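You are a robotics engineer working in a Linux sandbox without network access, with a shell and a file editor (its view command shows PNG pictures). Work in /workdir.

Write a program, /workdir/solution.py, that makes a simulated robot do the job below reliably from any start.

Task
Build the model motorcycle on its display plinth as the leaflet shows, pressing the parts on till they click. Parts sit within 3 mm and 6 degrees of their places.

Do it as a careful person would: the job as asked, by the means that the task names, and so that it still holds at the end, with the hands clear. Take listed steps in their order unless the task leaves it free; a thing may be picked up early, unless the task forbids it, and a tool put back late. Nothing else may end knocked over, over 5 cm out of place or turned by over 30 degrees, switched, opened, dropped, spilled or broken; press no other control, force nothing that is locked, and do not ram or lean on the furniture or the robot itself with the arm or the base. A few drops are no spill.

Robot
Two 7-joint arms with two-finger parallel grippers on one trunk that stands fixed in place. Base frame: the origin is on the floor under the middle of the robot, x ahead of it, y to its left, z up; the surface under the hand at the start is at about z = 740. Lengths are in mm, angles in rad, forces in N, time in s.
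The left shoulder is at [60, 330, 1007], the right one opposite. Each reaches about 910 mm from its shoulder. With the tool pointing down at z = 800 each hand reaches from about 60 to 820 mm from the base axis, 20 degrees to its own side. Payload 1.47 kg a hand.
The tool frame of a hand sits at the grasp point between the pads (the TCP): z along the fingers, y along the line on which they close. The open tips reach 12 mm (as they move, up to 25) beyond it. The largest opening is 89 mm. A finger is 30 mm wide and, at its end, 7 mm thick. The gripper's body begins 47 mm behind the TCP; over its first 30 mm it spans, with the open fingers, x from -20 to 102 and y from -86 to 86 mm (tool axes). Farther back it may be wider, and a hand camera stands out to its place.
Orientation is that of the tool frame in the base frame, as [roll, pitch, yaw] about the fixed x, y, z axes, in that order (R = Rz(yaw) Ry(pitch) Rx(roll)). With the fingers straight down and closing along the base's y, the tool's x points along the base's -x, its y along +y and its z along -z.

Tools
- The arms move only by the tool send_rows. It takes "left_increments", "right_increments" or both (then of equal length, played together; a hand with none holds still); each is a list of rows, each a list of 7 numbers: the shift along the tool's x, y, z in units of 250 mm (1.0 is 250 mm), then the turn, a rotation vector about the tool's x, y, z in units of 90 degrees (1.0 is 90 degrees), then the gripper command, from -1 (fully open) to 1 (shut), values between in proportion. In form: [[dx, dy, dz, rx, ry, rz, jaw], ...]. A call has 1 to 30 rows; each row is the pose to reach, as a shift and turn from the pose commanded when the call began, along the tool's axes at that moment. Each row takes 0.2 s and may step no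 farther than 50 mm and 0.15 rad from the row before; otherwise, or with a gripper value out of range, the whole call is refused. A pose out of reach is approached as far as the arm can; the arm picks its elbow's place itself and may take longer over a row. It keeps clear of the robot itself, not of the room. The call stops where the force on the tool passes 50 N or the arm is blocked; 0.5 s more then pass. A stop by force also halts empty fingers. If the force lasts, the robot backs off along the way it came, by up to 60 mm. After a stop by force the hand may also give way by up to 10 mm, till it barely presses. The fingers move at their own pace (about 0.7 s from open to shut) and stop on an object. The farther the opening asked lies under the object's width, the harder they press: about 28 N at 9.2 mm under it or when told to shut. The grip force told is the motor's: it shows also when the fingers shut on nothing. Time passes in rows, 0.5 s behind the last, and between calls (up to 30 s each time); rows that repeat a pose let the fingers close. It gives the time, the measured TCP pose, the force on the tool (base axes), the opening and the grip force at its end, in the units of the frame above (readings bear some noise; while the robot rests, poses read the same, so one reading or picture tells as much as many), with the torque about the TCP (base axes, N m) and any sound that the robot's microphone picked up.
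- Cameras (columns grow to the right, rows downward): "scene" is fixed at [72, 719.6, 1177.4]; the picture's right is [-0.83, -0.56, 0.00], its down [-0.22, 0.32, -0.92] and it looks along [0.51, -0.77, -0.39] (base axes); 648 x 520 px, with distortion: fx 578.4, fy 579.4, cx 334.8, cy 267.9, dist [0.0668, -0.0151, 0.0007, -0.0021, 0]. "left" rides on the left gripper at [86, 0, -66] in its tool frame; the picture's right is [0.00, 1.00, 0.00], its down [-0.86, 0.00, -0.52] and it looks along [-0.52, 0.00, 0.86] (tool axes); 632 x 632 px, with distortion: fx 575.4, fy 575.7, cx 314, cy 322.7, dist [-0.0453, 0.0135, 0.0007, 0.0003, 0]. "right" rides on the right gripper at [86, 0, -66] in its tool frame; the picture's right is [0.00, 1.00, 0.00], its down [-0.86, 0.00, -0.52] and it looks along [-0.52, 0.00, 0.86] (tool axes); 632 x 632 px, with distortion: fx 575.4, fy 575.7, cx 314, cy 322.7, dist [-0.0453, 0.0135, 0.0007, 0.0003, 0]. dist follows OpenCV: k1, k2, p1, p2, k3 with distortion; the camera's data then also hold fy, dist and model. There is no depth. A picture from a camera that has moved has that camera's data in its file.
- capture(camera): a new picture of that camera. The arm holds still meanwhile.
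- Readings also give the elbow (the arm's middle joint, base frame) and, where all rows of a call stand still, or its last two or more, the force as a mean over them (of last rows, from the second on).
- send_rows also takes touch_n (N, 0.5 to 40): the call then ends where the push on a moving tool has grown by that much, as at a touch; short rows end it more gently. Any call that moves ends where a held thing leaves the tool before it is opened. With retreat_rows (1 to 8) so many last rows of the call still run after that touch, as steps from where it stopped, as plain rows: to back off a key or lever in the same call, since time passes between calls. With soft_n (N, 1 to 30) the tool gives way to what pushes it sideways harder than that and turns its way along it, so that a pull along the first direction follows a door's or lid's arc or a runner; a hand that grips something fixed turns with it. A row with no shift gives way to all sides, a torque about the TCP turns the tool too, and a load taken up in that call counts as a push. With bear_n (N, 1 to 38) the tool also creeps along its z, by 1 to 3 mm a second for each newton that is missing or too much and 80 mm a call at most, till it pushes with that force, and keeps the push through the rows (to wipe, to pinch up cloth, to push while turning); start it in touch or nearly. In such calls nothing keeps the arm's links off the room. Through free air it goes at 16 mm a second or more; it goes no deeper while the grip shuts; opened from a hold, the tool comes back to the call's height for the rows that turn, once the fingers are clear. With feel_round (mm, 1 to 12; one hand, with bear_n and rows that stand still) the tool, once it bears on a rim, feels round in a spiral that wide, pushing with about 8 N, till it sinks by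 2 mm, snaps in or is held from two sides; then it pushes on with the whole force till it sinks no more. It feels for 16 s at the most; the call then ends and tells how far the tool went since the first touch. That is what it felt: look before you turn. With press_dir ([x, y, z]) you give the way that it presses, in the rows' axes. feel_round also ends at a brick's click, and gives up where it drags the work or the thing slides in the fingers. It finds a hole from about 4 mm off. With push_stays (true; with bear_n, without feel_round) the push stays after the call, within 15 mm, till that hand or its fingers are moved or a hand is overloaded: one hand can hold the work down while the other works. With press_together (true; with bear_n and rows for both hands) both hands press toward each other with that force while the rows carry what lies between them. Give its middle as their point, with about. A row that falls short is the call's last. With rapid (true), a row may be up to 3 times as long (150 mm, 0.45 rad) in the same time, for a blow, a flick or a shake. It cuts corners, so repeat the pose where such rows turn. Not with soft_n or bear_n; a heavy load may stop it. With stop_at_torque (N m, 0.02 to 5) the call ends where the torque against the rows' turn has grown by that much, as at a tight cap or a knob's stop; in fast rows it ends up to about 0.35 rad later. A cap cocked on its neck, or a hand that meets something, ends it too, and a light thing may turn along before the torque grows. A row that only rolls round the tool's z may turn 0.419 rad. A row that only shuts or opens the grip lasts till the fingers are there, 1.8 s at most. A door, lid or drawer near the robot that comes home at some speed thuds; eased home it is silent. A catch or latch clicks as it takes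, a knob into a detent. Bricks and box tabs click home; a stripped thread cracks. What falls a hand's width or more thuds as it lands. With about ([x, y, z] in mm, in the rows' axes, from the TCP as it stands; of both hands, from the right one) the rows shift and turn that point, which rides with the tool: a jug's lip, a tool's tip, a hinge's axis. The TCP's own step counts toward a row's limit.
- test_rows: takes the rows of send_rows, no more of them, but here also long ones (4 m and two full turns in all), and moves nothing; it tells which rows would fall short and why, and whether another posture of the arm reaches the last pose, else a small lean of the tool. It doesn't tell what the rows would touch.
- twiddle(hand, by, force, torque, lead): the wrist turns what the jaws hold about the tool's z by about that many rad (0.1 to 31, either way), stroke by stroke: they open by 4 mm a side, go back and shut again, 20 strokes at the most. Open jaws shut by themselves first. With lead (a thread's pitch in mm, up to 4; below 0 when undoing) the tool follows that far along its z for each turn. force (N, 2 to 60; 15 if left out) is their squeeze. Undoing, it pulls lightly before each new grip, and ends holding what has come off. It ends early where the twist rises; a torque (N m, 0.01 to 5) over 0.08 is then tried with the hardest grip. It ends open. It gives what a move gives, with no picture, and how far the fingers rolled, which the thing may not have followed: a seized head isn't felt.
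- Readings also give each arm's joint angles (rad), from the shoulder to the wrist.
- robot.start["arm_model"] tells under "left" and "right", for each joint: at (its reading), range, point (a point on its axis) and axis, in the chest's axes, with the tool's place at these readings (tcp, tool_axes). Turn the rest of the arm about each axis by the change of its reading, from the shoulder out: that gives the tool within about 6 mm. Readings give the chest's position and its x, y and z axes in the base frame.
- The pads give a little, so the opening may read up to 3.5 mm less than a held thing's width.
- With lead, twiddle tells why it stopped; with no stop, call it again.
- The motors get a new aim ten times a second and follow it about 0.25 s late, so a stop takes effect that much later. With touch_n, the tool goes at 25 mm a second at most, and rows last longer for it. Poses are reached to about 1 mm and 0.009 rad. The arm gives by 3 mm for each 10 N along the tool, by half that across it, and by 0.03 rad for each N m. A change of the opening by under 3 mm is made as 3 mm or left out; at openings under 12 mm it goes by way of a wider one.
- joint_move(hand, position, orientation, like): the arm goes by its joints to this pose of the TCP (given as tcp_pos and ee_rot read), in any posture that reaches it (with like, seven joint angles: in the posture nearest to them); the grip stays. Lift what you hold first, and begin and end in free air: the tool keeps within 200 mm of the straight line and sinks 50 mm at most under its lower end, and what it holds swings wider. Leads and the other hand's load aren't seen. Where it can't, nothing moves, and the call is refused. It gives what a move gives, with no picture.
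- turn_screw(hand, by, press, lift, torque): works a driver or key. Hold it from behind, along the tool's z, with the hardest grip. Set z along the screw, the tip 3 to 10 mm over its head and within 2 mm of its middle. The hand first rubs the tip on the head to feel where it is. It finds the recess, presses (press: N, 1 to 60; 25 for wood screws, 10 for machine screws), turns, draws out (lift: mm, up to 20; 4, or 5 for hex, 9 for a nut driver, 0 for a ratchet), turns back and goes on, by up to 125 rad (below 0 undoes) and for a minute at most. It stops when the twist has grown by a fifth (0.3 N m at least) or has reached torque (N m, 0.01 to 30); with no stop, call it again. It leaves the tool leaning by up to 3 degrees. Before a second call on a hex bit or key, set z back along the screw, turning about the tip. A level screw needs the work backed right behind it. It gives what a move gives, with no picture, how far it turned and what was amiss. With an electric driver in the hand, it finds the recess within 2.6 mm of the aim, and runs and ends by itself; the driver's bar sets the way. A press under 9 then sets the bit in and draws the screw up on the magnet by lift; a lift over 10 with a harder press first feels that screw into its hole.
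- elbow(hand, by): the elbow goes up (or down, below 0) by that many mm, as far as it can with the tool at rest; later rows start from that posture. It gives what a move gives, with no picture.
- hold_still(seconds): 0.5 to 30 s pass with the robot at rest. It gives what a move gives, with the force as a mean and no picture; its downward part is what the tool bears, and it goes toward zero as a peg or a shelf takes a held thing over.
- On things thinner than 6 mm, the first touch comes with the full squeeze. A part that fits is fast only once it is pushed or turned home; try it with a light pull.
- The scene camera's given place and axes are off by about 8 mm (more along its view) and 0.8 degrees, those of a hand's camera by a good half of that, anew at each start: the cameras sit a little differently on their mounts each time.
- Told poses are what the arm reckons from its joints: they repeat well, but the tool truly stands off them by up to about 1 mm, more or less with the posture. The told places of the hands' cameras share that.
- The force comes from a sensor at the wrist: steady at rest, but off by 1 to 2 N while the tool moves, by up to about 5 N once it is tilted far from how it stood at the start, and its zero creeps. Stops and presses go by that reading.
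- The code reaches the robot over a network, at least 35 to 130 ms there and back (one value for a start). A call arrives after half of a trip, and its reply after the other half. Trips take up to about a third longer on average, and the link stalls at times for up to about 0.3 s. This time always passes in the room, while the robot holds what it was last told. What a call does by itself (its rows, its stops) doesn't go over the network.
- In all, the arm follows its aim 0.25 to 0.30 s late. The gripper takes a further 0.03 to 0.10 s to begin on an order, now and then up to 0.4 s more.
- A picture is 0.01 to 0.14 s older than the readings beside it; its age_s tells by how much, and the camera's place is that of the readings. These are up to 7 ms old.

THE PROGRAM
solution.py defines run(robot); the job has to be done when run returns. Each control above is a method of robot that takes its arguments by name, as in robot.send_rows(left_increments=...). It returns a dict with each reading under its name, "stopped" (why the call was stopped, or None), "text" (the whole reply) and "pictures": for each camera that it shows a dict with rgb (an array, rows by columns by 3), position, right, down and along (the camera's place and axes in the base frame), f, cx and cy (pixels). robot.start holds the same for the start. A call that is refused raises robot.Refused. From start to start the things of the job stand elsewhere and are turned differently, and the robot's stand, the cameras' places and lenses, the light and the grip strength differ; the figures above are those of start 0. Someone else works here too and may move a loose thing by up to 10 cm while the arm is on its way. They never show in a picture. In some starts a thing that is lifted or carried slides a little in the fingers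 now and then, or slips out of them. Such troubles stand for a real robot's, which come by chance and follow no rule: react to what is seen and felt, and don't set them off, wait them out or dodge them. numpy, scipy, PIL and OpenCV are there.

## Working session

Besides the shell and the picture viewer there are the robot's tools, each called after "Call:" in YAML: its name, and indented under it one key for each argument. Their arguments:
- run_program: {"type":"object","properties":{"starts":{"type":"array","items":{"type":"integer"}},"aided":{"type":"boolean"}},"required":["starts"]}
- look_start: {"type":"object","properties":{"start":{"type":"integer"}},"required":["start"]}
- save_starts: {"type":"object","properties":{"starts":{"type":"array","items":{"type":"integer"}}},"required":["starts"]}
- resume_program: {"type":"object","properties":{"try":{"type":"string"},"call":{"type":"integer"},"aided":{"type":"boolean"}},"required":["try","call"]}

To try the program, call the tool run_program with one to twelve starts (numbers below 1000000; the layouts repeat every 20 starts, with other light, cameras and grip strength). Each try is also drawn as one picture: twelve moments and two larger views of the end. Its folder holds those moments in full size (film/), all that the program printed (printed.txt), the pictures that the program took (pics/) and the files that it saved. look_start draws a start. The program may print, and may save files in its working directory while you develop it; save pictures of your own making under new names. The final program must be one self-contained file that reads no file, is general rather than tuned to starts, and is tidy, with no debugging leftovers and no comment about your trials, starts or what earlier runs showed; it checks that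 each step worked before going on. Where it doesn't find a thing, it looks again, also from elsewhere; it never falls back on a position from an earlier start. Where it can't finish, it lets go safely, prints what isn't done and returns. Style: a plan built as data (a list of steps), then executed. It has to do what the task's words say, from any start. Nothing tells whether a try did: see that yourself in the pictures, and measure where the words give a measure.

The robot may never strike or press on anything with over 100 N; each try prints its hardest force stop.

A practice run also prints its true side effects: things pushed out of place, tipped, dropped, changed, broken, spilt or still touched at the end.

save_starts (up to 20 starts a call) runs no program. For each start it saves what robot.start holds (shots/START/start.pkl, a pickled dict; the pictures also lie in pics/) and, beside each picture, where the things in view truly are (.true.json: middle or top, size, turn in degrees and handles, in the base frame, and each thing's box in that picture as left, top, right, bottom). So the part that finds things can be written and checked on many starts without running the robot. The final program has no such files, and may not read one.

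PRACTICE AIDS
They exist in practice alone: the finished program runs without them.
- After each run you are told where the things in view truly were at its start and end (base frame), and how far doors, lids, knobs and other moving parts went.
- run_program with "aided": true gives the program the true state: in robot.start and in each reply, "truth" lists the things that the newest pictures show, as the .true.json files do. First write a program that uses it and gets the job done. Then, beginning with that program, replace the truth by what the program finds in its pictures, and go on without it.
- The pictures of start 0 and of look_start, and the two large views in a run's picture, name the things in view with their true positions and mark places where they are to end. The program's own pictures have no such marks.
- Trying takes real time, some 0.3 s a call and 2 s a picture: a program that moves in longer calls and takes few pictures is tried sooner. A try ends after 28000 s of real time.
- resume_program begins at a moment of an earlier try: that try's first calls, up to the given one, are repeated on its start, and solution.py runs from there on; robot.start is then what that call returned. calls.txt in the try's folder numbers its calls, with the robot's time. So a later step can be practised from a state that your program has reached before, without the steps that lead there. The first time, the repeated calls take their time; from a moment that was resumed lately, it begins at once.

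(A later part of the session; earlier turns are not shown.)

Call:
run_program:
  starts: [1]
  aided: true

```text
start 1: the program ran to its end; ended at 11 s after 6 calls; force stops 0; side effects: none; picture: runs/004_start1/film.png
truly, at the start (base frame, mm): wide wheel middle [598.0, 208.0, 799.0], turned -86.0 degrees; narrow wheel middle [643.0, -430.0, 799.0], turned -86.0 degrees; finned cylinder middle [464.0, -307.0, 765.0], turned -86.0 degrees; finned cylinder middle [402.0, -311.0, 765.0], turned -86.0 degrees; pillion pad middle [392.0, 154.0, 752.0], turned -86.0 degrees; leather pannier middle [322.0, 244.0, 764.0], turned -86.0 degrees; leather pannier middle [329.0, 150.0, 764.0], turned -86.0 degrees; main frame middle [430.0, -12.0, 796.0], turned -86.0 degrees; engine block middle [449.0, -218.0, 771.0], turned -86.0 degrees; twin exhaust middle [348.0, -38.0, 778.0], turned -86.0 degrees; frame backbone middle [499.0, -458.0, 785.0], turned -86.0 degrees; rear fender middle [483.0, 205.0, 776.0], turned -86.0 degrees; painted tank middle [362.0, -213.0, 760.0], turned -86.0 degrees; rider saddle middle [385.0, 253.0, 752.0], turned -86.0 degrees; front fork middle [572.0, -465.0, 807.0], turned -86.0 degrees; round headlamp middle [395.0, -397.0, 771.0], turned -86.0 degrees
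truly, at the end (base frame, mm): wide wheel middle [598.0, 208.0, 799.0], turned -86.0 degrees; narrow wheel middle [643.0, -430.0, 799.0], turned -86.0 degrees; finned cylinder middle [464.0, -307.0, 765.0], turned -86.0 degrees; finned cylinder middle [402.0, -311.0, 765.0], turned -86.0 degrees; pillion pad middle [392.0, 154.0, 752.0], turned -86.0 degrees; leather pannier middle [322.0, 244.0, 764.0], turned -86.0 degrees; leather pannier middle [329.0, 150.0, 764.0], turned -86.0 degrees; main frame middle [430.0, -12.0, 796.0], turned -86.0 degrees; engine block middle [449.0, -218.0, 771.0], turned -86.0 degrees; twin exhaust middle [348.0, -38.0, 778.0], turned -86.0 degrees; frame backbone middle [499.0, -458.0, 785.0], turned -86.0 degrees; rear fender middle [483.0, 205.0, 776.0], turned -86.0 degrees; painted tank middle [362.0, -213.0, 760.0], turned -86.0 degrees; rider saddle middle [385.0, 253.0, 752.0], turned -86.0 degrees; front fork middle [572.0, -465.0, 807.0], turned -86.0 degrees; round headlamp middle [395.0, -397.0, 771.0], turned -86.0 degrees
, 783.0]}, {'name': 'leather pannier', 'centre': [329.0, 150.0, 764.0], 'size': [57.0, 20.0, 37.0], 'yaw': -86.0, 'tilt': 0, 'foot_top_z': [746.0, 783.0]}, {'name': 'main frame', 'centre': [430.0, -12.0, 796.0], 'size': [228.0, 78.0, 99.0], 'yaw': -86.0, 'tilt': 0, 'foot_top_z': [746.0, 845.0]}, {'name': 'engine block', 'centre': [449.0, -218.0, 771.0], 'size': [88.0, 46.0, 50.0], 'yaw': -86.0, 'tilt': 0, 'foot_top_z': [746.0, 796.0]}, {'name': 'twin exhaust', 'centre': [348.0, -38.0, 778.0], 'size': [195.0, 25.0, 64.0], 'yaw': -86.0, 'tilt': 0, 'foot_top_z': [746.0, 810.0]}, {'name': 'frame backbone', 'centre': [499.0, -458.0, 785.0], 'size': [159.0, 18.0, 63.0], 'yaw': -86.0, 'tilt': 0, 'foot_top_z':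 [754.0, 817.0]}, {'name': 'rear fender', 'centre': [483.0, 205.0, 776.0], 'size': [126.0, 98.0, 59.0], 'yaw': -86.0, 'tilt': 0, 'foot_top_z': [746.0, 805.0]}, {'name': 'painted tank', 'centre': [362.0, -213.0, 760.0], 'size': [84.0, 56.0, 28.0], 'yaw': -86.0, 'tilt': 0, 'foot_top_z': [746.0, 773.0]}, {'name': 'rider saddle', 'centre': [385.0, 253.0, 752.0], 'size': [56.0, 50.0, 12.0], 'yaw': -86.0, 'tilt': 0, 'foot_top_z': [746.0, 758.0]}, {'name': 'front fork', 'centre': [572.0, -465.0, 807.0], 'size': [112.0, 46.0, 114.0], 'yaw': -86.0, 'tilt': 0, 'foot_top_z': [750.0, 864.0]}, {'name': 'round headlamp', 'centre': [395.0, -397.0, 771.0], 'size': [26.0, 28.0, 34.0], 'yaw': -86.0, 'tilt': 0, 'foot_top_z': [754.0, 788.0]}]
left err [0.3 0.  0.8] [ 0.0014  0.0039 -0.0006] None []
taken
dict_keys(['stopped', 'text', 'taken', 'truth', 'pictures'])
left err [ 0.5  0.  -0.4] [ 0.0004 -0.004   0.0016] None []
clock: 5.5
left_tcp_pos: [400.5, 100.0, 1049.6]
left_ee_rot: [-3.142, -0.004, -3.14]
left_wrist_force: [0.3, 0.1, 0.3]
left_moment: [-0.01, 0.05, 0.0]
left_width: 88.9
left_finger_force: 0.0
left_joint angles: [0.494, -0.23, 0.089, 2.044, 0.023, 1.33, -2.566]
left_elbow: [43.8, 332.9, 1304.0]
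right_tcp_pos: [446.1, -324.6, 1058.5]
right_ee_rot: [-3.141, 0.0, -3.142]
right_wrist_force: [0.1, 0.1, 0.1]
right_moment: [-0.03, 0.01, 0.0]
right_width: 88.9
right_finger_force: 0.0
right_joint angles: [1.4, -0.763, -0.974, 2.054, -0.607, 1.578, -2.564]
right_elbow: [71.9, -515.9, 1239.0]
left joints allow a turn about the tool's z of: [0.524, -5.76]
chest position: [0.0, -0.2, 1007.0]
chest axes: [[1.0, 0.0, 0.0], [0.0, 1.0, 0.0], [0.0, 0.0, 1.0]]
right err [ 0.5 -0.3 -0.2] [ 0.001  -0.0021 -0.0015] None []
right err [-0.1  0.6 -0.4] [ 0.0004 -0.      0.0006] None []
```

```bash
cd /workdir; ls -R runs/004_start1; head -c 1500 runs/004_start1/printed.txt; cat runs/004_start1/calls.txt
```

```text
runs/004_start1:
calls.txt
film
film.png
pics
printed.txt
solution.py

runs/004_start1/film:
00_0s.png
01_0s.png
02_6s.png
03_6s.png
04_6s.png
05_6s.png
06_11s.png
07_11s.png
08_11s.png
09_11s.png
10_11s.png
11_11s.png

runs/004_start1/pics:
000_left.json
000_left.png
000_right.json
000_right.png
000_scene.json
000_scene.png
002_left.json
002_left.png
006_right.json
006_right.png
/workdir/runs/004_start1 ['.link', 'solution.py', 'printed.txt', 'pics'] True 2
['Refused', 'start']
[{'name': 'wide wheel', 'centre': [598.0, 208.0, 799.0], 'size': [106.0, 48.0, 106.0], 'yaw': -86.0, 'tilt': 0, 'foot_top_z': [746.0, 852.0]}, {'name': 'narrow wheel', 'centre': [643.0, -430.0, 799.0], 'size': [106.0, 44.0, 106.0], 'yaw': -86.0, 'tilt': 0, 'foot_top_z': [746.0, 852.0]}, {'name': 'finned cylinder', 'centre': [464.0, -307.0, 765.0], 'size': [27.0, 27.0, 39.0], 'yaw': -86.0, 'tilt': 0, 'foot_top_z': [746.0, 785.0]}, {'name': 'finned cylinder', 'centre': [402.0, -311.0, 765.0], 'size': [27.0, 27.0, 39.0], 'yaw': -86.0, 'tilt': 0, 'foot_top_z': [746.0, 785.0]}, {'name': 'pillion pad', 'centre':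 [392.0, 154.0, 752.0], 'size': [48.0, 32.0, 12.0], 'yaw': -86.0, 'tilt': 0, 'foot_top_z': [746.0, 758.0]}, {'name': 'leather pannier', 'centre': [322.0, 244.0, 764.0], 'size': [57.0, 20.0, 37.0], 'yaw': -86.0, 'tilt': 0, 'foot_top_z': [746.0, 783.0]}, {'name': 'leather pannier', 'centre': [329.0, 150.0, 764.0], 'size': [57.0, 20.0, 37.0], 'yaw': -86.0, 'tilt': 0, 'foot_top_z': [746.0, 783.0]}, {'name': 'main frame', 'centre': [430.0, -12.0, 796.0], 'size': [228.0, 78.0, 99.0], 'yaw': -86.0, 'tilt': 0, 'foot_top_z': [746.0, 845.0]}, {'name': 'engine block', 'centre': [449.0, -218.0, 771.0], 'size': [88.0, 46.0, 50.0], 'yaw': -86.0, 'tilt': 0, 'foot_top_z': [746.0, 796.0]}, {'name': 'twin exhaust', 'centre': [348.0, -38.0, 778.0], 'size': [195.0, 25.0, 64.0], 'yaw': -86.0, 'ti1 2.6 s send_rows
2 2.7 s capture
3 5.5 s send_rows
4 8.2 s send_rows
5 8.2 s capture
6 10.8 s send_rows
```

View /workdir/runs/004_start1/film.png

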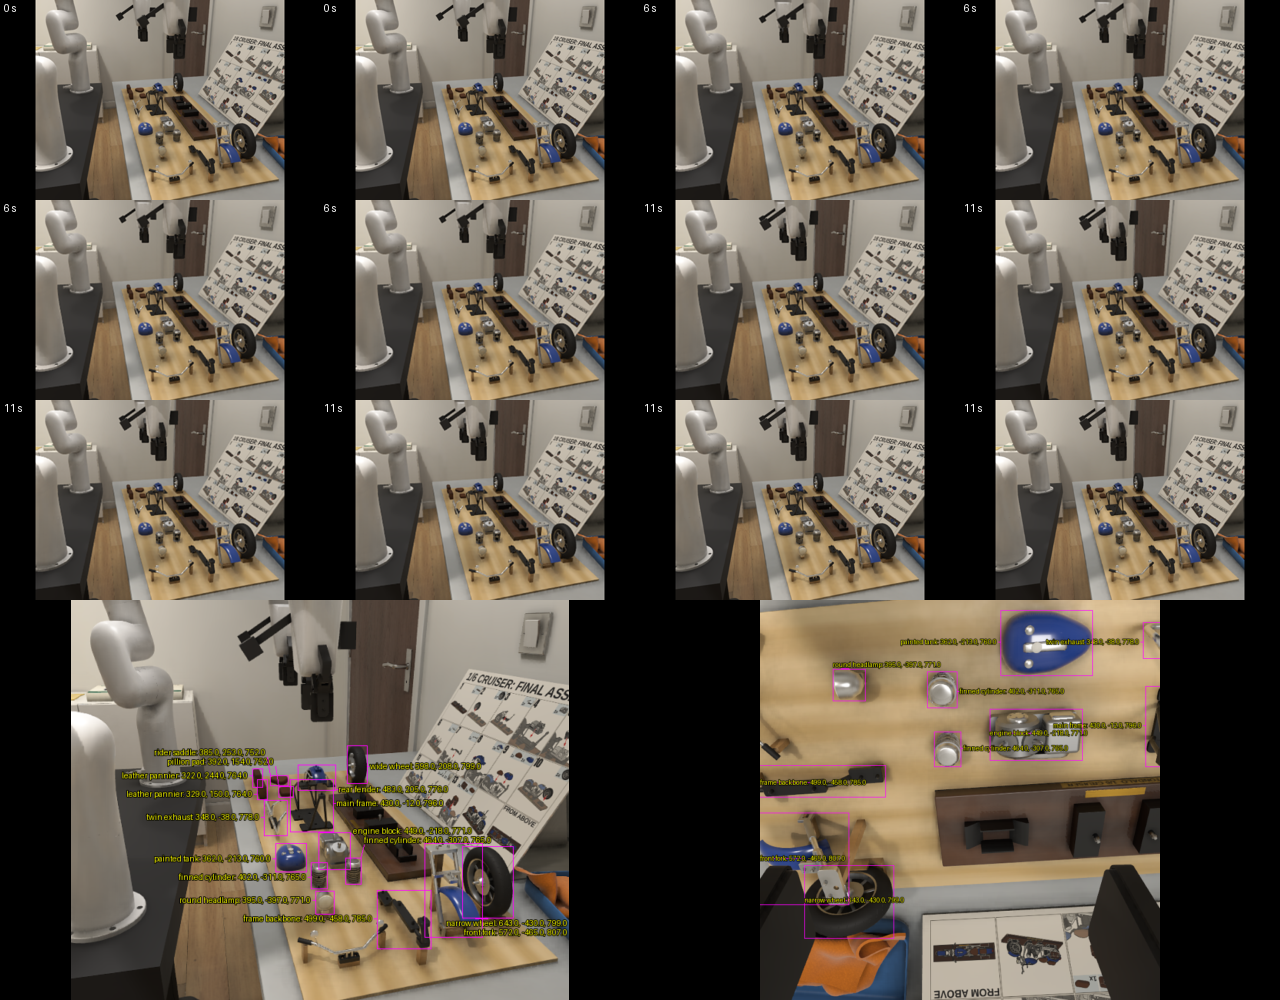

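```bash
cd /workdir; python3 -c "
import cv2,numpy as np
a=cv2.imread('runs/004_start1/pics/002_left.png')[::-1,::-1];b=cv2.imread('runs/004_start1/pics/006_right.png')[::-1,::-1]
cv2.imwrite('/tmp/a.png',np.hstack([a,b]))"
```

```text
(no output)
```

View /tmp/a.png

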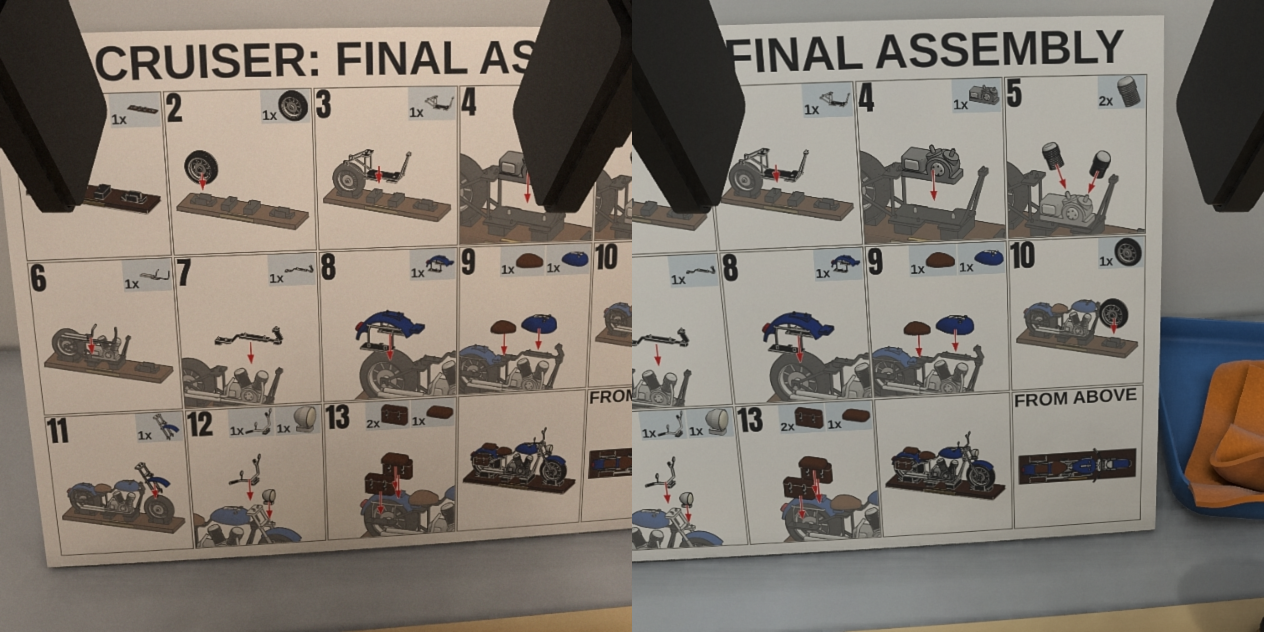

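```bash
cd /workdir; mkdir -p dev; cat > dev/vis.py <<'E'
import numpy as np, cv2, json, glob, pickle
from scipy.spatial.transform import Rotation as Rot
def Rz(a): return Rot.from_euler('z', a, degrees=True).as_matrix()
def Ry(a): return Rot.from_euler('y', a, degrees=True).as_matrix()
def Rx(a): return Rot.from_euler('x', a, degrees=True).as_matrix()
class Pic:
    def __init__(s,path):
        s.path=path
        d=json.load(open(path[:-4]+'.json')); s.d=d
        s.img=cv2.imread(path)
        s.p=np.array(d['position'],float)
        R=np.array([d['right'],d['down'],d['along']],float).T
        u,_,v=np.linalg.svd(R); s.R=u@v
        s.K=np.array([[d['f'],0,d['cx']],[0,d['fy'],d['cy']],[0,0,1.]]); s.dist=np.array(d['dist'],float)
    def ray(s,uv):
        n=cv2.undistortPoints(np.array(uv,float).reshape(-1,1,2),s.K,s.dist).reshape(-1,2)
        r=np.c_[n,np.ones(len(n))]@s.R.T
        return r/np.linalg.norm(r,axis=1)[:,None]
    def proj(s,P):
        c=(np.array(P,float).reshape(-1,3)-s.p)@s.R
        x,y=c[:,0]/c[:,2],c[:,1]/c[:,2]; r2=x*x+y*y
        k1,k2,p1,p2,k3=s.dist; g=1+k1*r2+k2*r2*r2
        xd=x*g+2*p1*x*y+p2*(r2+2*x*x); yd=y*g+p1*(r2+2*y*y)+2*p2*x*y
        return np.c_[s.K[0,0]*xd+s.K[0,2],s.K[1,1]*yd+s.K[1,2]]
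    def onz(s,uv,z):
        r=s.ray(uv); return s.p+r*((z-s.p[2])/r[:,2])[:,None]
def tri(obs):
    A=np.zeros((3,3));b=np.zeros(3)
    for pic,uv in obs:
        r=pic.ray(uv)[0]; M=np.eye(3)-np.outer(r,r); A+=M; b+=M@pic.p
    X=np.linalg.solve(A,b)
    return X,[float(np.round(np.linalg.norm(p.proj(X)[0]-uv),1)) for p,uv in obs]
E
python3 -c "
import sys;sys.path.insert(0,'dev')
from vis import *
a=Pic('runs/004_start1/pics/002_left.png');b=Pic('runs/004_start1/pics/006_right.png')
f=lambda x,y:(631-x,631-y)
for n,(x,y),(u,v) in [('3/4 top',(459,86),(855,82)),('8/9 top',(459,247),(866,246)),('13 bottom r',(455,536),(885,535)),('9/10 bottom',(586,388),(1011,388)),('12/13 top',(323,402),(734,405))]:
    print(n,tri([(a,f(x,y)),(b,f(u-632,v))]))
"
```

```text
3/4 top (array([ 897.65658083, -136.21376634, 1014.16705971]), [1.6, 1.7])
8/9 top (array([ 846.47143082, -140.64804477,  917.66731936]), [0.3, 0.3])
13 bottom r (array([ 740.20464248, -148.57425403,  718.74540328]), [0.1, 0.1])
9/10 bottom (array([ 804.90132429, -245.98684203,  817.20039627]), [0.1, 0.1])
12/13 top (array([779.94410534, -44.79627826, 828.10139366]), [1.9, 1.9])
```

```bash
cd /workdir; cat > dev/rb.py <<'E'
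import numpy as np, os, sys, time
from scipy.spatial.transform import Rotation as Rot
def rpy(e): return Rot.from_euler('xyz', e).as_matrix()
def Rz(a): return Rot.from_euler('z', a, degrees=True).as_matrix()
def Ry(a): return Rot.from_euler('y', a, degrees=True).as_matrix()
def Rx(a): return Rot.from_euler('x', a, degrees=True).as_matrix()
DOWN=np.diag([-1.,1,-1])
CAM=np.array([86.,0,-66]); LOOK=np.array([-0.518,0,0.855])
class Bot:
    def __init__(s,robot):
        s.robot=robot; s.r=robot.start; s.g={'left':-1,'right':-1}; s.log=[]
        s.yaw={h:s.yaw_of(h) for h in s.g}
    def yaw_of(s,h):
        R=s.pose(h)[1]; y=R[:,1]; a=np.degrees(np.arctan2(-y[0],y[1]))
        return (a+45)%360-45 if h=='left' else (a-45)%360+45-360
    def pose(s,h): return np.array(s.r[h+'_tcp_pos']), rpy(s.r[h+'_ee_rot'])
    def rows(s,h,poses,g=None,**kw):
        p0,R0=s.pose(h)
        if g is not None: s.g[h]=g
        rows=[list(R0.T@(p-p0)/250)+list(Rot.from_matrix(R0.T@R).as_rotvec()/(np.pi/2))+[s.g[h]] for p,R in poses]
        s.r=s.robot.send_rows(**{h+'_increments':rows},**kw)
        return s.r
    def move(s,h,p,R,g=None,step=40,quiet=False,**kw):
        p=np.array(p,float)
        p0,R0=s.pose(h)
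        w=Rot.from_matrix(R0.T@R).as_rotvec()
        n=int(max(1,np.ceil(np.linalg.norm(p-p0)/step),np.ceil(np.linalg.norm(w)/0.13)))
        r=s.rows(h,[(p0+(p-p0)*(i+1)/n,R0@Rot.from_rotvec(w*(i+1)/n).as_matrix()) for i in range(n)],g,**kw)
        p1,R1=s.pose(h)
        if not quiet or r['stopped'] or np.linalg.norm(p1-p)>3:
            print(h,'to',np.round(p),'err',np.round(p1-p,1),np.round(Rot.from_matrix(R1.T@R).as_rotvec(),4),r['stopped'],r[h+'_wrist_force'],r[h+'_width'],r[h+'_finger_force'])
        return r
    def turn(s,h,yaw,p=None):
        p=s.pose(h)[0] if p is None else np.array(p,float)
        p0=s.pose(h)[0]; y0=s.yaw[h]
        n=int(max(1,np.ceil(abs(yaw-y0)/150)))
        for i in range(n): s.move(h,p0+(p-p0)*(i+1)/n,Rz(y0+(yaw-y0)*(i+1)/n)@DOWN,quiet=True)
        s.yaw[h]=yaw
    def snap(s,h,tag=''):
        r=s.robot.capture(camera=h); s.log.append((tag,h,s.r[h+'_tcp_pos'],s.r[h+'_ee_rot'],s.r[h+'_joint angles'])); return r['pictures'][h]
    def look(s,h,target,dist,R,tag='',zmin=None):
        while True:
            p=np.array(target)-R@LOOK*dist-R@CAM
            if zmin is None or min((p+R@q)[2] for q in ([0,0,25],[15,50,20],[15,-50,20],[105,0,-50]))>zmin: break
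            dist+=5
        s.move(h,p,R,quiet=True)
        return s.snap(h,tag)
E
cat > solution.py <<'E'
import sys,json; sys.path.insert(0,'/workdir/dev')
from rb import *
def run(robot):
    b=Bot(robot)
    O=np.array([430,-12,746.]); K=Rz(-86)
    P=lambda x,y,z: O+K@[x,y,z]
    print(robot.test_rows(left_increments=[[0,0,0.1,0,0,0,-1],[-3,0,0,0,0,0,-1]]))
    # leaflet
    b.move('right',[350,-500,1080],DOWN)
    R=Rz(4)@Ry(-28)@DOWN
    for i,(x,z) in enumerate([(862,975),(818,880),(772,790)]):
        for j,y in enumerate([0,1,2]):
            yy=110-y*100
            b.look('left',[x-(yy+140)*0.07,yy,z],185,R,'leaf%d%d'%(i,j),zmin=850)
    b.move('left',[350,300,1080],DOWN)
    b.move('right',[450,-250,1080],DOWN)
    for i,(x,z) in enumerate([(862,975),(818,880),(772,790)]):
        for j,y in enumerate([3,4]):
            yy=110-y*100
            b.look('right',[x-(yy+140)*0.07,yy,z],185,R,'leaf%d%d'%(i,y),zmin=850)
    b.move('right',[450,-250,1080],DOWN)
    json.dump(b.log,open('log.json','w'))
E
```

```text
(no output)
```

Call:
run_program:
  starts: [1]

```text
start 1: the program ran to its end; ended at 42 s after 35 calls; force stops 0; side effects: none; picture: runs/005_start1/film.png
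truly, at the start (base frame, mm): wide wheel middle [598.0, 208.0, 799.0], turned -86.0 degrees; narrow wheel middle [643.0, -430.0, 799.0], turned -86.0 degrees; finned cylinder middle [464.0, -307.0, 765.0], turned -86.0 degrees; finned cylinder middle [402.0, -311.0, 765.0], turned -86.0 degrees; pillion pad middle [392.0, 154.0, 752.0], turned -86.0 degrees; leather pannier middle [322.0, 244.0, 764.0], turned -86.0 degrees; leather pannier middle [329.0, 150.0, 764.0], turned -86.0 degrees; main frame middle [430.0, -12.0, 796.0], turned -86.0 degrees; engine block middle [449.0, -218.0, 771.0], turned -86.0 degrees; twin exhaust middle [348.0, -38.0, 778.0], turned -86.0 degrees; frame backbone middle [499.0, -458.0, 785.0], turned -86.0 degrees; rear fender middle [483.0, 205.0, 776.0], turned -86.0 degrees; painted tank middle [362.0, -213.0, 760.0], turned -86.0 degrees; rider saddle middle [385.0, 253.0, 752.0], turned -86.0 degrees; front fork middle [572.0, -465.0, 807.0], turned -86.0 degrees; round headlamp middle [395.0, -397.0, 771.0], turned -86.0 degrees
truly, at the end (base frame, mm): wide wheel middle [598.0, 208.0, 799.0], turned -86.0 degrees; narrow wheel middle [643.0, -430.0, 799.0], turned -86.0 degrees; finned cylinder middle [464.0, -307.0, 765.0], turned -86.0 degrees; finned cylinder middle [402.0, -311.0, 765.0], turned -86.0 degrees; pillion pad middle [392.0, 154.0, 752.0], turned -86.0 degrees; leather pannier middle [322.0, 244.0, 764.0], turned -86.0 degrees; leather pannier middle [329.0, 150.0, 764.0], turned -86.0 degrees; main frame middle [430.0, -12.0, 796.0], turned -86.0 degrees; engine block middle [449.0, -218.0, 771.0], turned -86.0 degrees; twin exhaust middle [348.0, -38.0, 778.0], turned -86.0 degrees; frame backbone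 middle [499.0, -458.0, 785.0], turned -86.0 degrees; rear fender middle [483.0, 205.0, 776.0], turned -86.0 degrees; painted tank middle [362.0, -213.0, 760.0], turned -86.0 degrees; rider saddle middle [385.0, 253.0, 752.0], turned -86.0 degrees; front fork middle [572.0, -465.0, 807.0], turned -86.0 degrees; round headlamp middle [395.0, -397.0, 771.0], turned -86.0 degrees
{'stopped': None, 'text': 'left hand would fall short: row 2 (row 2: the arm is stretched; short by 486.0 mm and 0.0 rad; no clear posture reaches the last pose from here)', 'left hand would fall short': 'row 2 (row 2: the arm is stretched; short by 486.0 mm and 0.0 rad; no clear posture reaches the last pose from here)', 'pictures': {}}
right to [ 350. -500. 1080.] err [-0.2 -0.2  0.4] [-0.0006 -0.     -0.0004] None [0.2, 0.3, 0.0] 88.9 0.0
left to [ 800.    6. 1052.] err [-5.1 61.1  0.7] [-0.0002  0.0023 -0.0011] None [0.4, 0.1, -0.2] 88.9 0.1
left to [ 807.  -94. 1052.] err [-13.2 160.4   0.5] [-0.0002  0.0023 -0.0011] None [0.1, -0.5, -0.6] 88.9 0.0
left to [763. -94. 957.] err [-3.1 38.7 -0.2] [ 0.0014 -0.0007  0.0016] None [0.4, -0.2, -0.2] 88.9 0.0
left to [ 350.  300. 1080.] err [ 0.7  0.5 -1.1] [-0.0036  0.005   0.0016] None [0.2, -0.3, -0.2] 88.9 0.3
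right to [ 450. -250. 1080.] err [ 0.7 -0.3 -0.3] [-0.0016 -0.002  -0.0036] None [0.4, -0.4, 0.0] 88.9 0.1
right to [ 450. -250. 1080.] err [-0.3  0.4  0.6] [ 0.0006  0.009  -0.0006] None [-0.1, -0.3, 0.0] 88.9 0.1
```

```bash
cd /workdir; ls runs/005_start1/pics/*.png | tr '\n' ' '; python3 -c "
import cv2,numpy as np,glob
fs=sorted(glob.glob('runs/005_start1/pics/*.png'))[3:]
ims=[cv2.resize(cv2.imread(f)[::-1,::-1],(316,316),interpolation=cv2.INTER_AREA) for f in fs]
cv2.imwrite('/tmp/a.png',np.vstack([np.hstack(ims[3*i:3*i+3]+ims[9+2*i:11+2*i]) for i in range(3)]))"
```

```text
runs/005_start1/pics/000_left.png runs/005_start1/pics/000_right.png runs/005_start1/pics/000_scene.png runs/005_start1/pics/005_left.png runs/005_start1/pics/007_left.png runs/005_start1/pics/009_left.png runs/005_start1/pics/012_left.png runs/005_start1/pics/014_left.png runs/005_start1/pics/016_left.png runs/005_start1/pics/019_left.png runs/005_start1/pics/021_left.png runs/005_start1/pics/023_left.png runs/005_start1/pics/028_right.png runs/005_start1/pics/031_right.png runs/005_start1/pics/033_right.png runs/005_start1/pics/035_right.png runs/005_start1/pics/038_right.png runs/005_start1/pics/040_right.png 
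```

View /tmp/a.png

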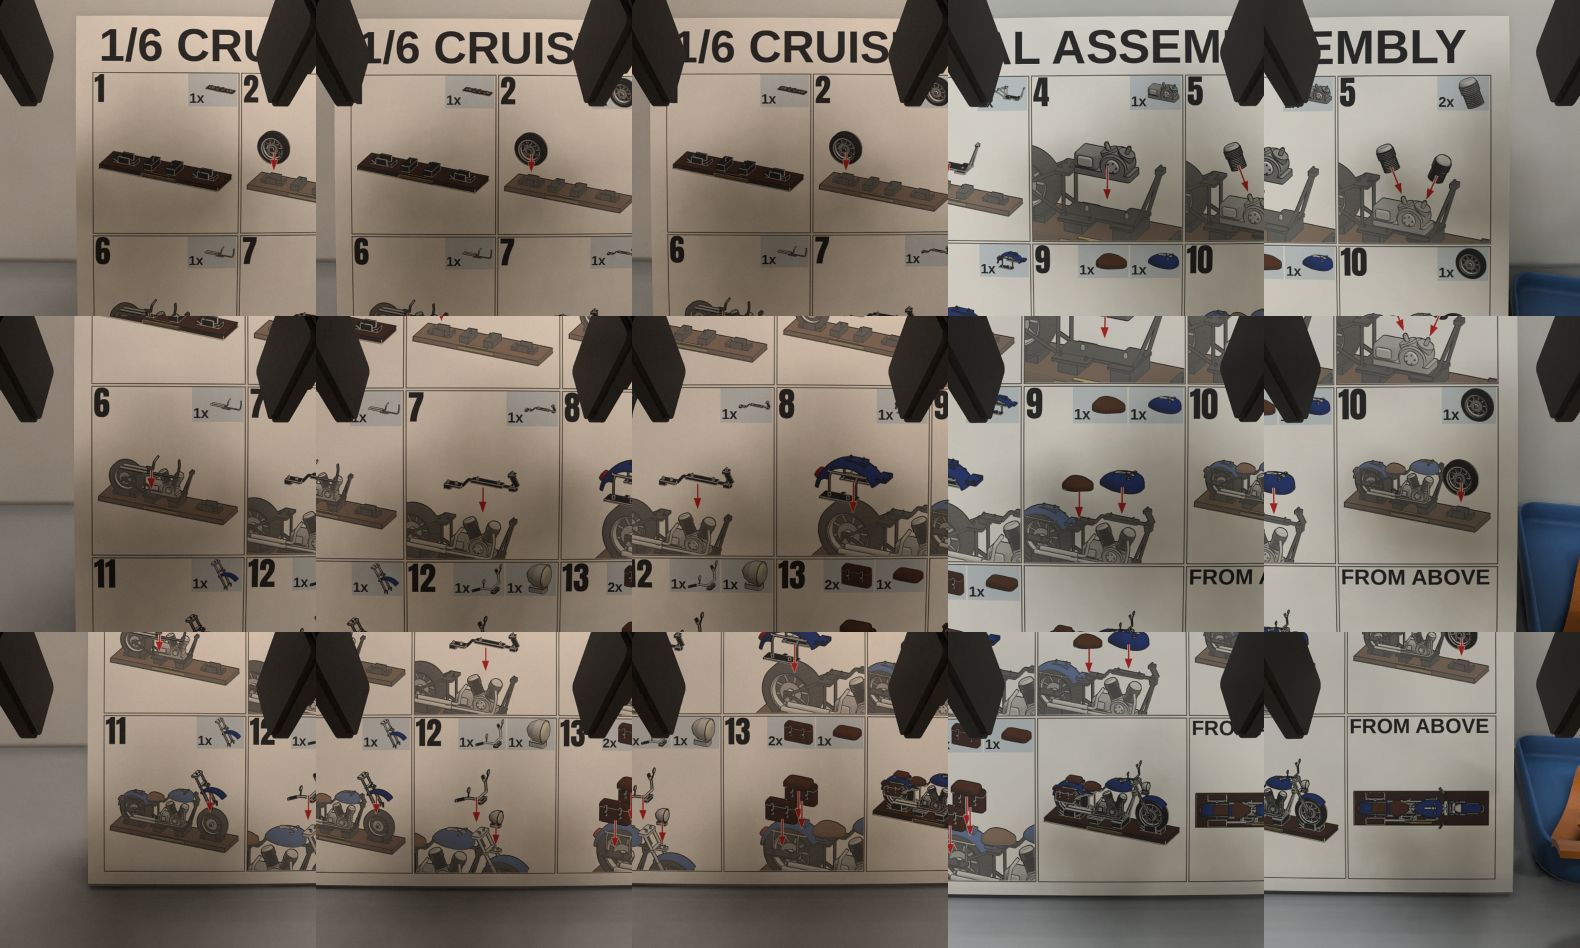

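```bash
cd /workdir; python3 -c "
import cv2,numpy as np,glob
def c(n,x,y,w=320,h=240,s=2.4):
    im=cv2.imread(glob.glob('runs/005_start1/pics/%03d_*.png'%n)[0])[::-1,::-1][y:y+h,x:x+w].astype(float)
    im=(np.clip(im/np.percentile(im,85,axis=(0,1)),0,1.1)/1.1)**0.65*255
    return cv2.resize(im.astype(np.uint8),None,fx=s,fy=s,interpolation=cv2.INTER_CUBIC)
cv2.imwrite('/tmp/a.png',np.vstack([np.hstack([c(28,160,250),c(31,140,250)]),np.hstack([c(12,175,210),c(14,175,250)])]))
cv2.imwrite('/tmp/b.png',np.vstack([np.hstack([c(16,285,250),c(33,145,250)]),np.hstack([c(19,200,220),c(21,190,250)])]))
cv2.imwrite('/tmp/c.png',np.vstack([np.hstack([c(23,180,250),c(38,170,220)]),c(40,160,280,320,130,4.8)]))
"
```

```text
(no output)
```

View /tmp/a.png

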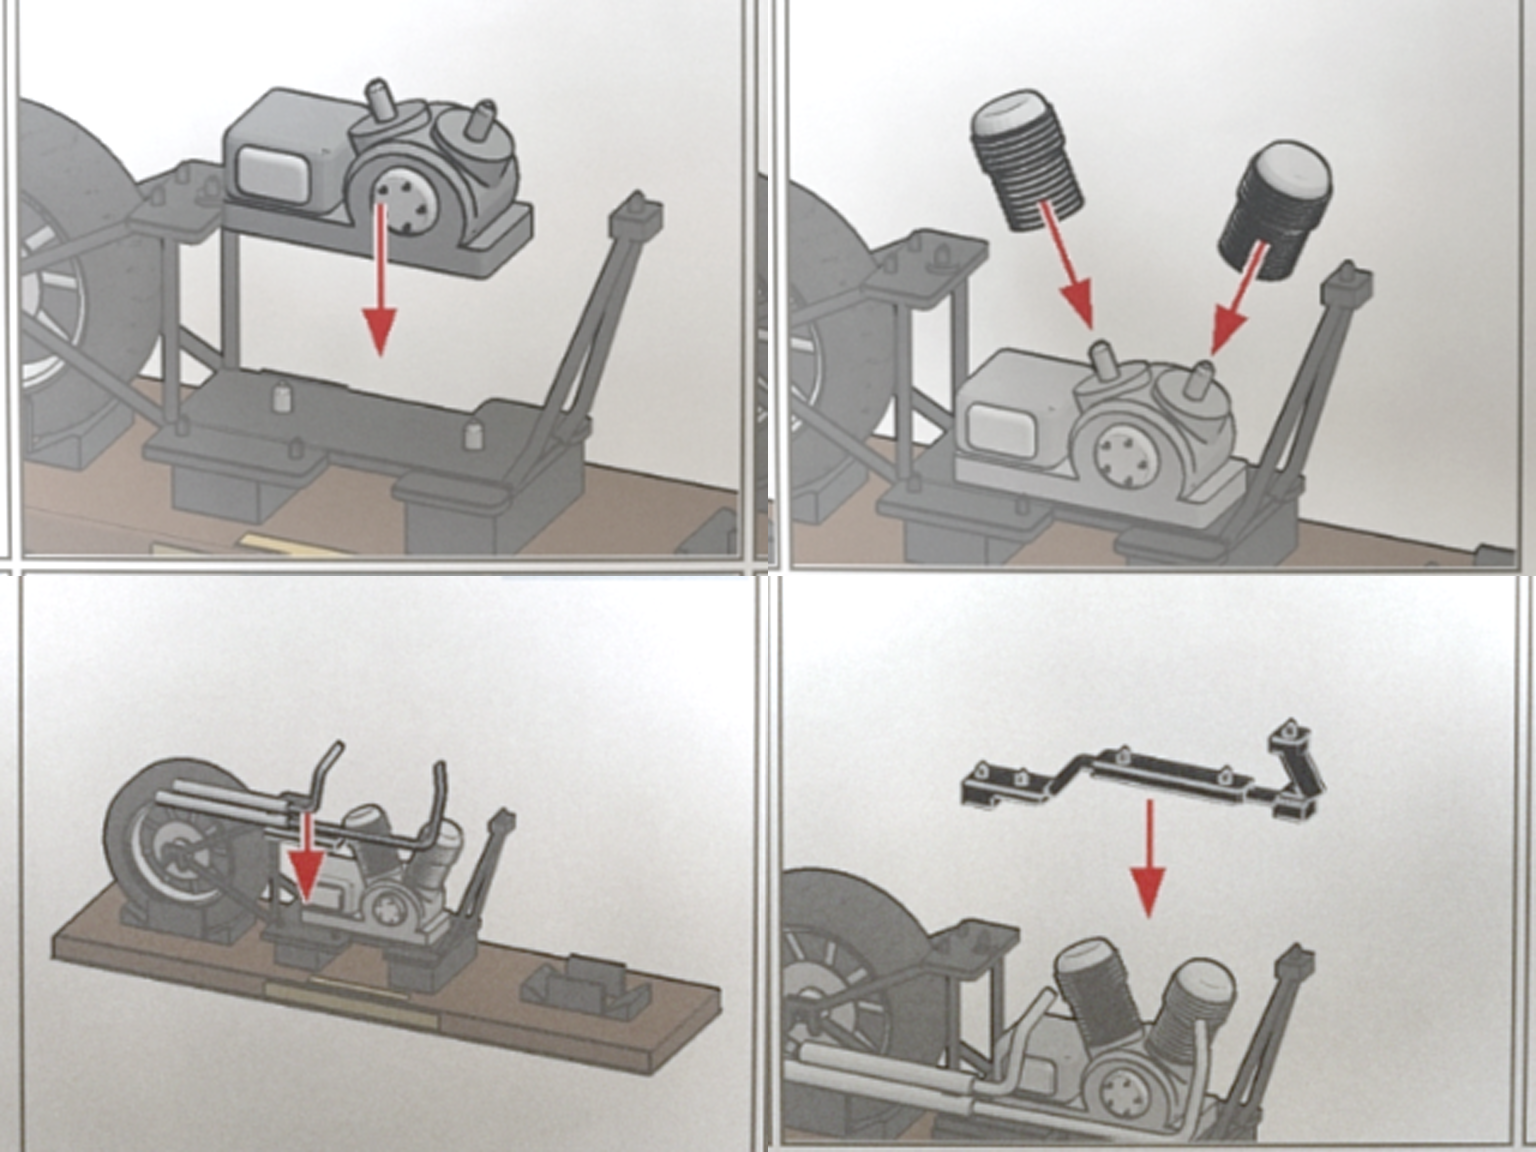

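View /tmp/b.png

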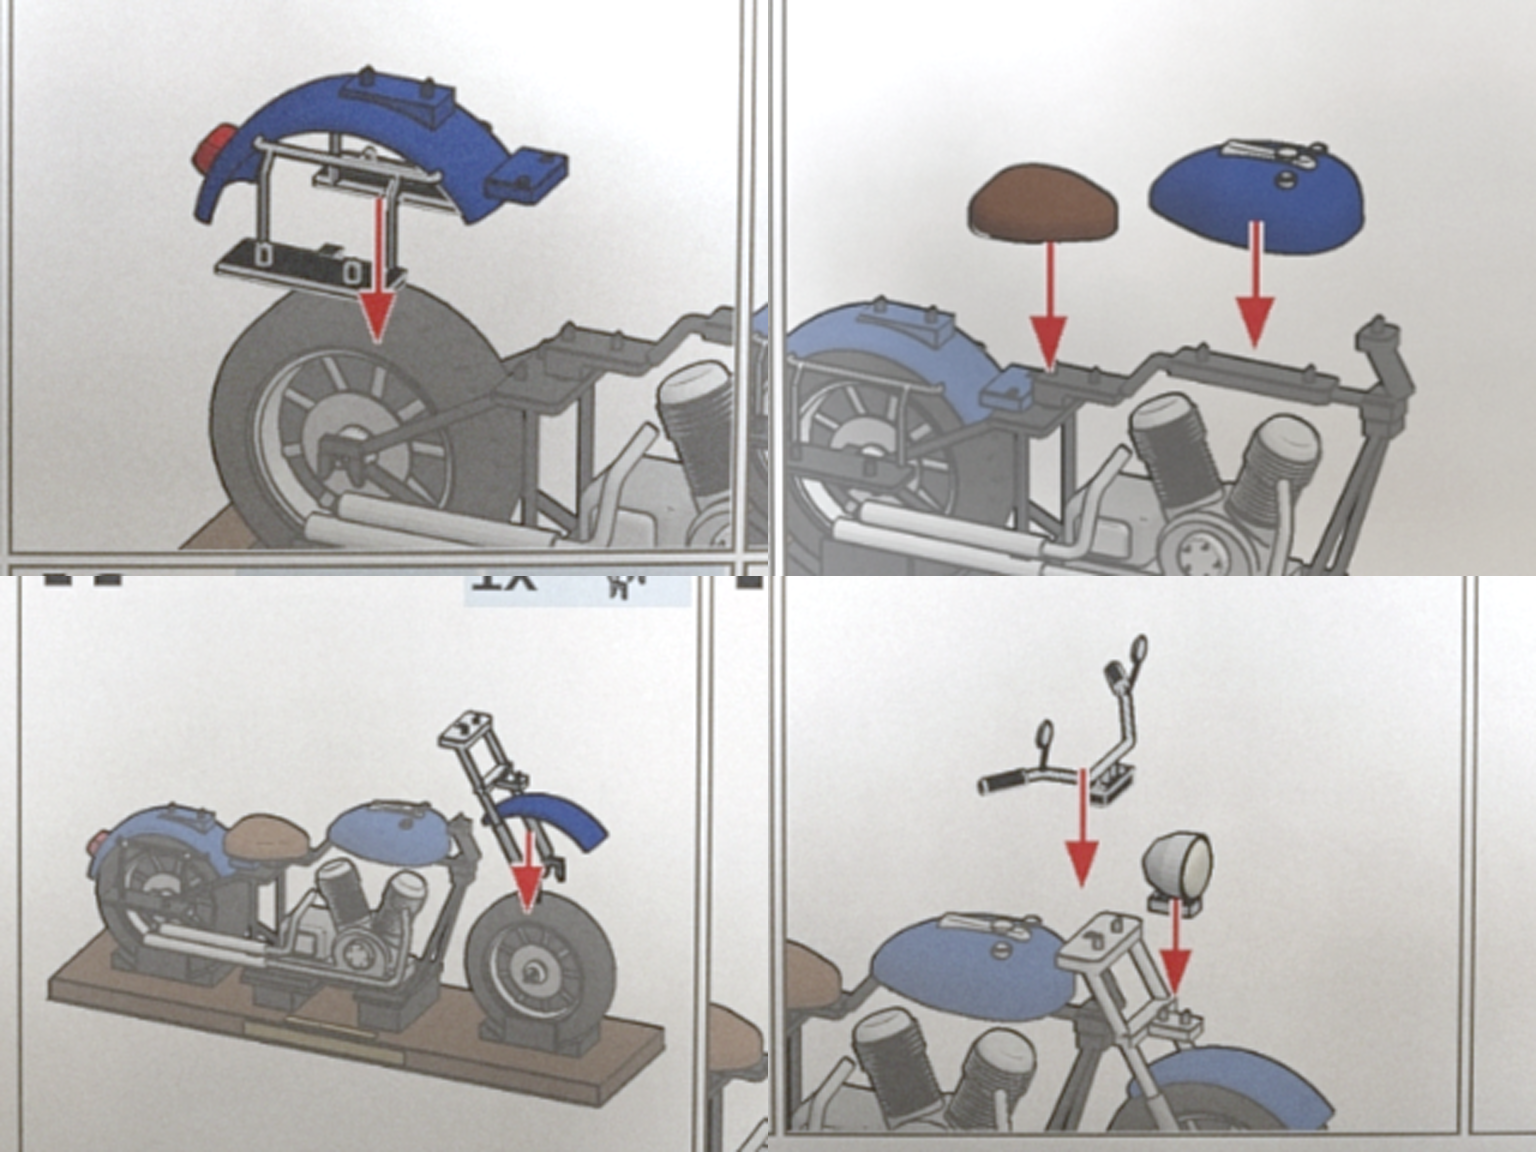

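View /tmp/c.png

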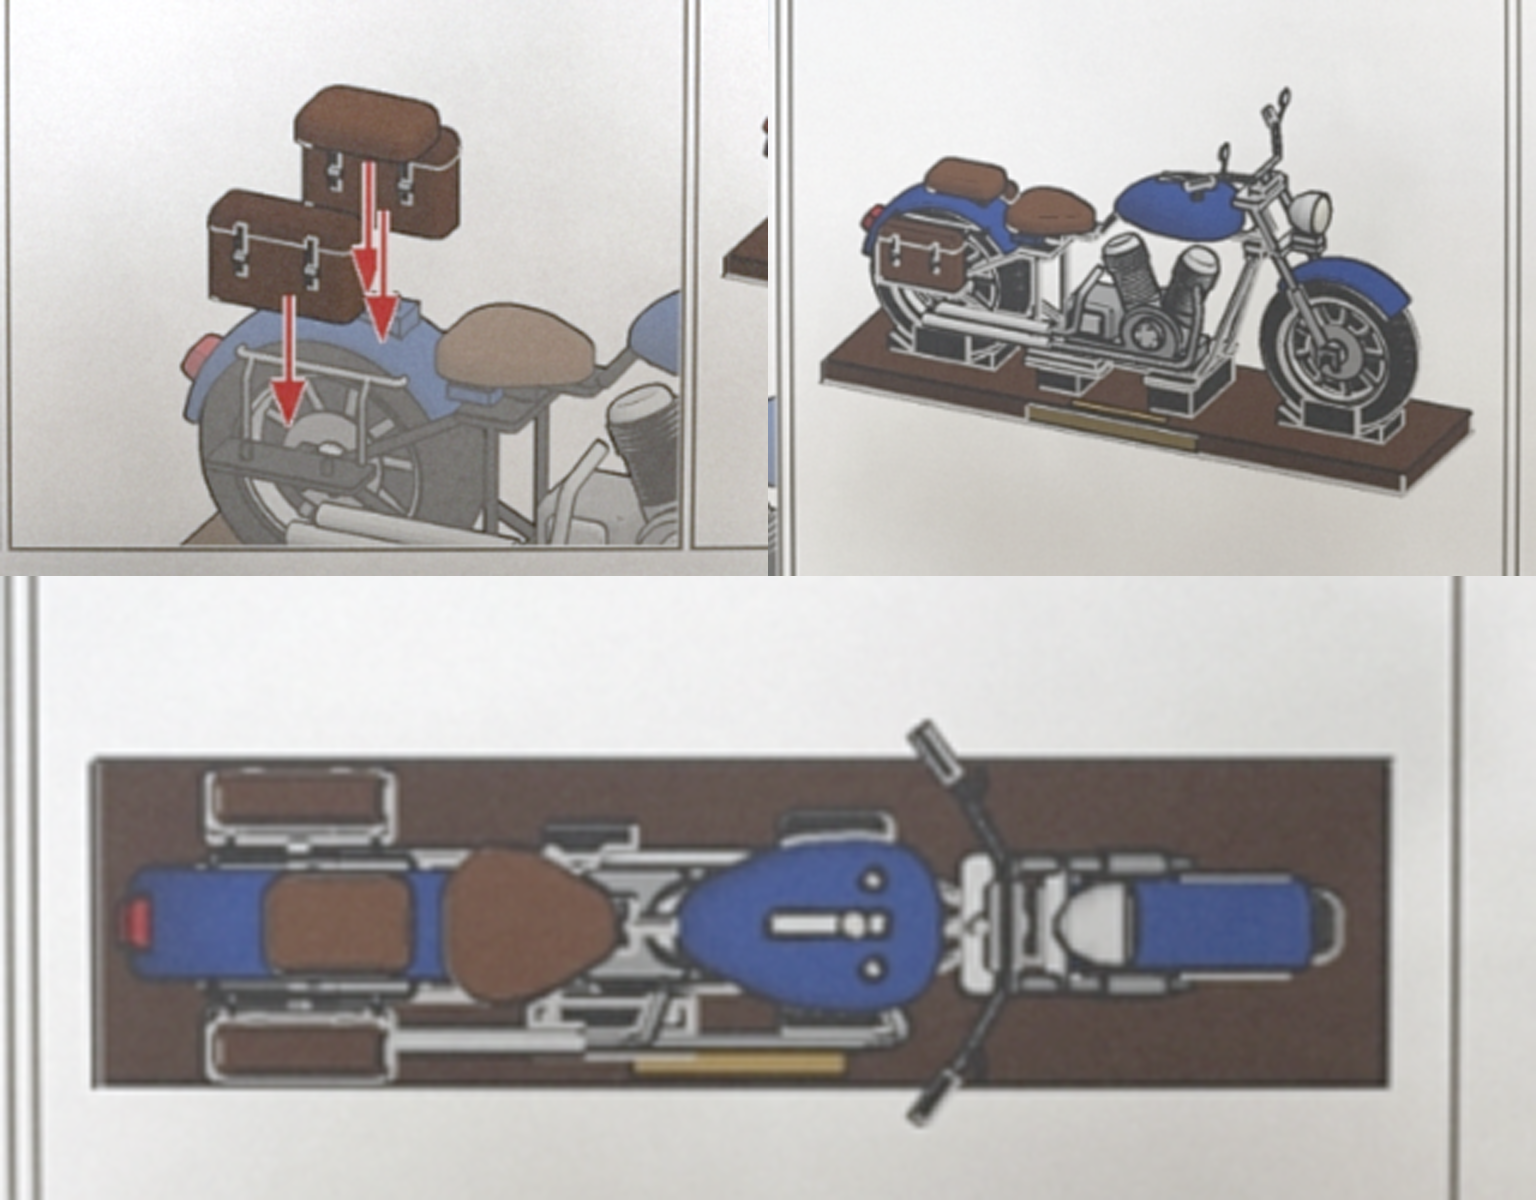

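```bash
cd /workdir; cat > solution.py <<'E'
import sys,json; sys.path.insert(0,'/workdir/dev')
from rb import *
def run(robot):
    b=Bot(robot)
    O=np.array([430,-12,746.]); K=Rz(-86)
    P=lambda x,y,z: O+K@[x,y,z]
    TL=[('pann',-215,-70,15),('fender',-213,68,30),('wide',-208,183,50),('plR',-20,115,25),('plM',110,115,30),('frameF',60,0,40),('frameR',-50,0,50),('exh',20,-84,25)]
    TR=[('plF',240,115,25),('engine',207,-10,25),('tank',196,-82,15),('cyl',320,-30,20),('lamp',382,-62,25),('bar',520,-60,35),('back',450,38,40),('fork',462,110,60),('narrow',432,183,50)]
    for h,T,sg in (('left',TL,1),('right',TR,-1)):
        o='right' if h=='left' else 'left'
        b.turn(o,0,[330,-sg*560,1100])
        for yaw in (0,90,180,270):
            b.turn(h,sg*yaw,[430,sg*230,1020])
            for tilt in (0,-38)+((31,) if yaw==90 else ()):
                R=Rz(sg*yaw+4)@Ry(tilt)@DOWN
                for n,x,y,z in T:
                    if yaw==180 and tilt==-38 and y>70: continue
                    p=P(x,y,z)
                    zm=875 if h=='right' and x>300 else 858
                    b.look(h,p,180,R,'%s_%d_%d'%(n,sg*yaw,tilt),zmin=zm)
                    
                p,_=b.pose(h); b.move(h,p+[0,0,60],_,quiet=True)
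            b.move(h,[430,sg*230,1020],Rz(sg*yaw)@DOWN,quiet=True)
    json.dump(b.log,open('log.json','w'))
E
```

```text
(no output)
```

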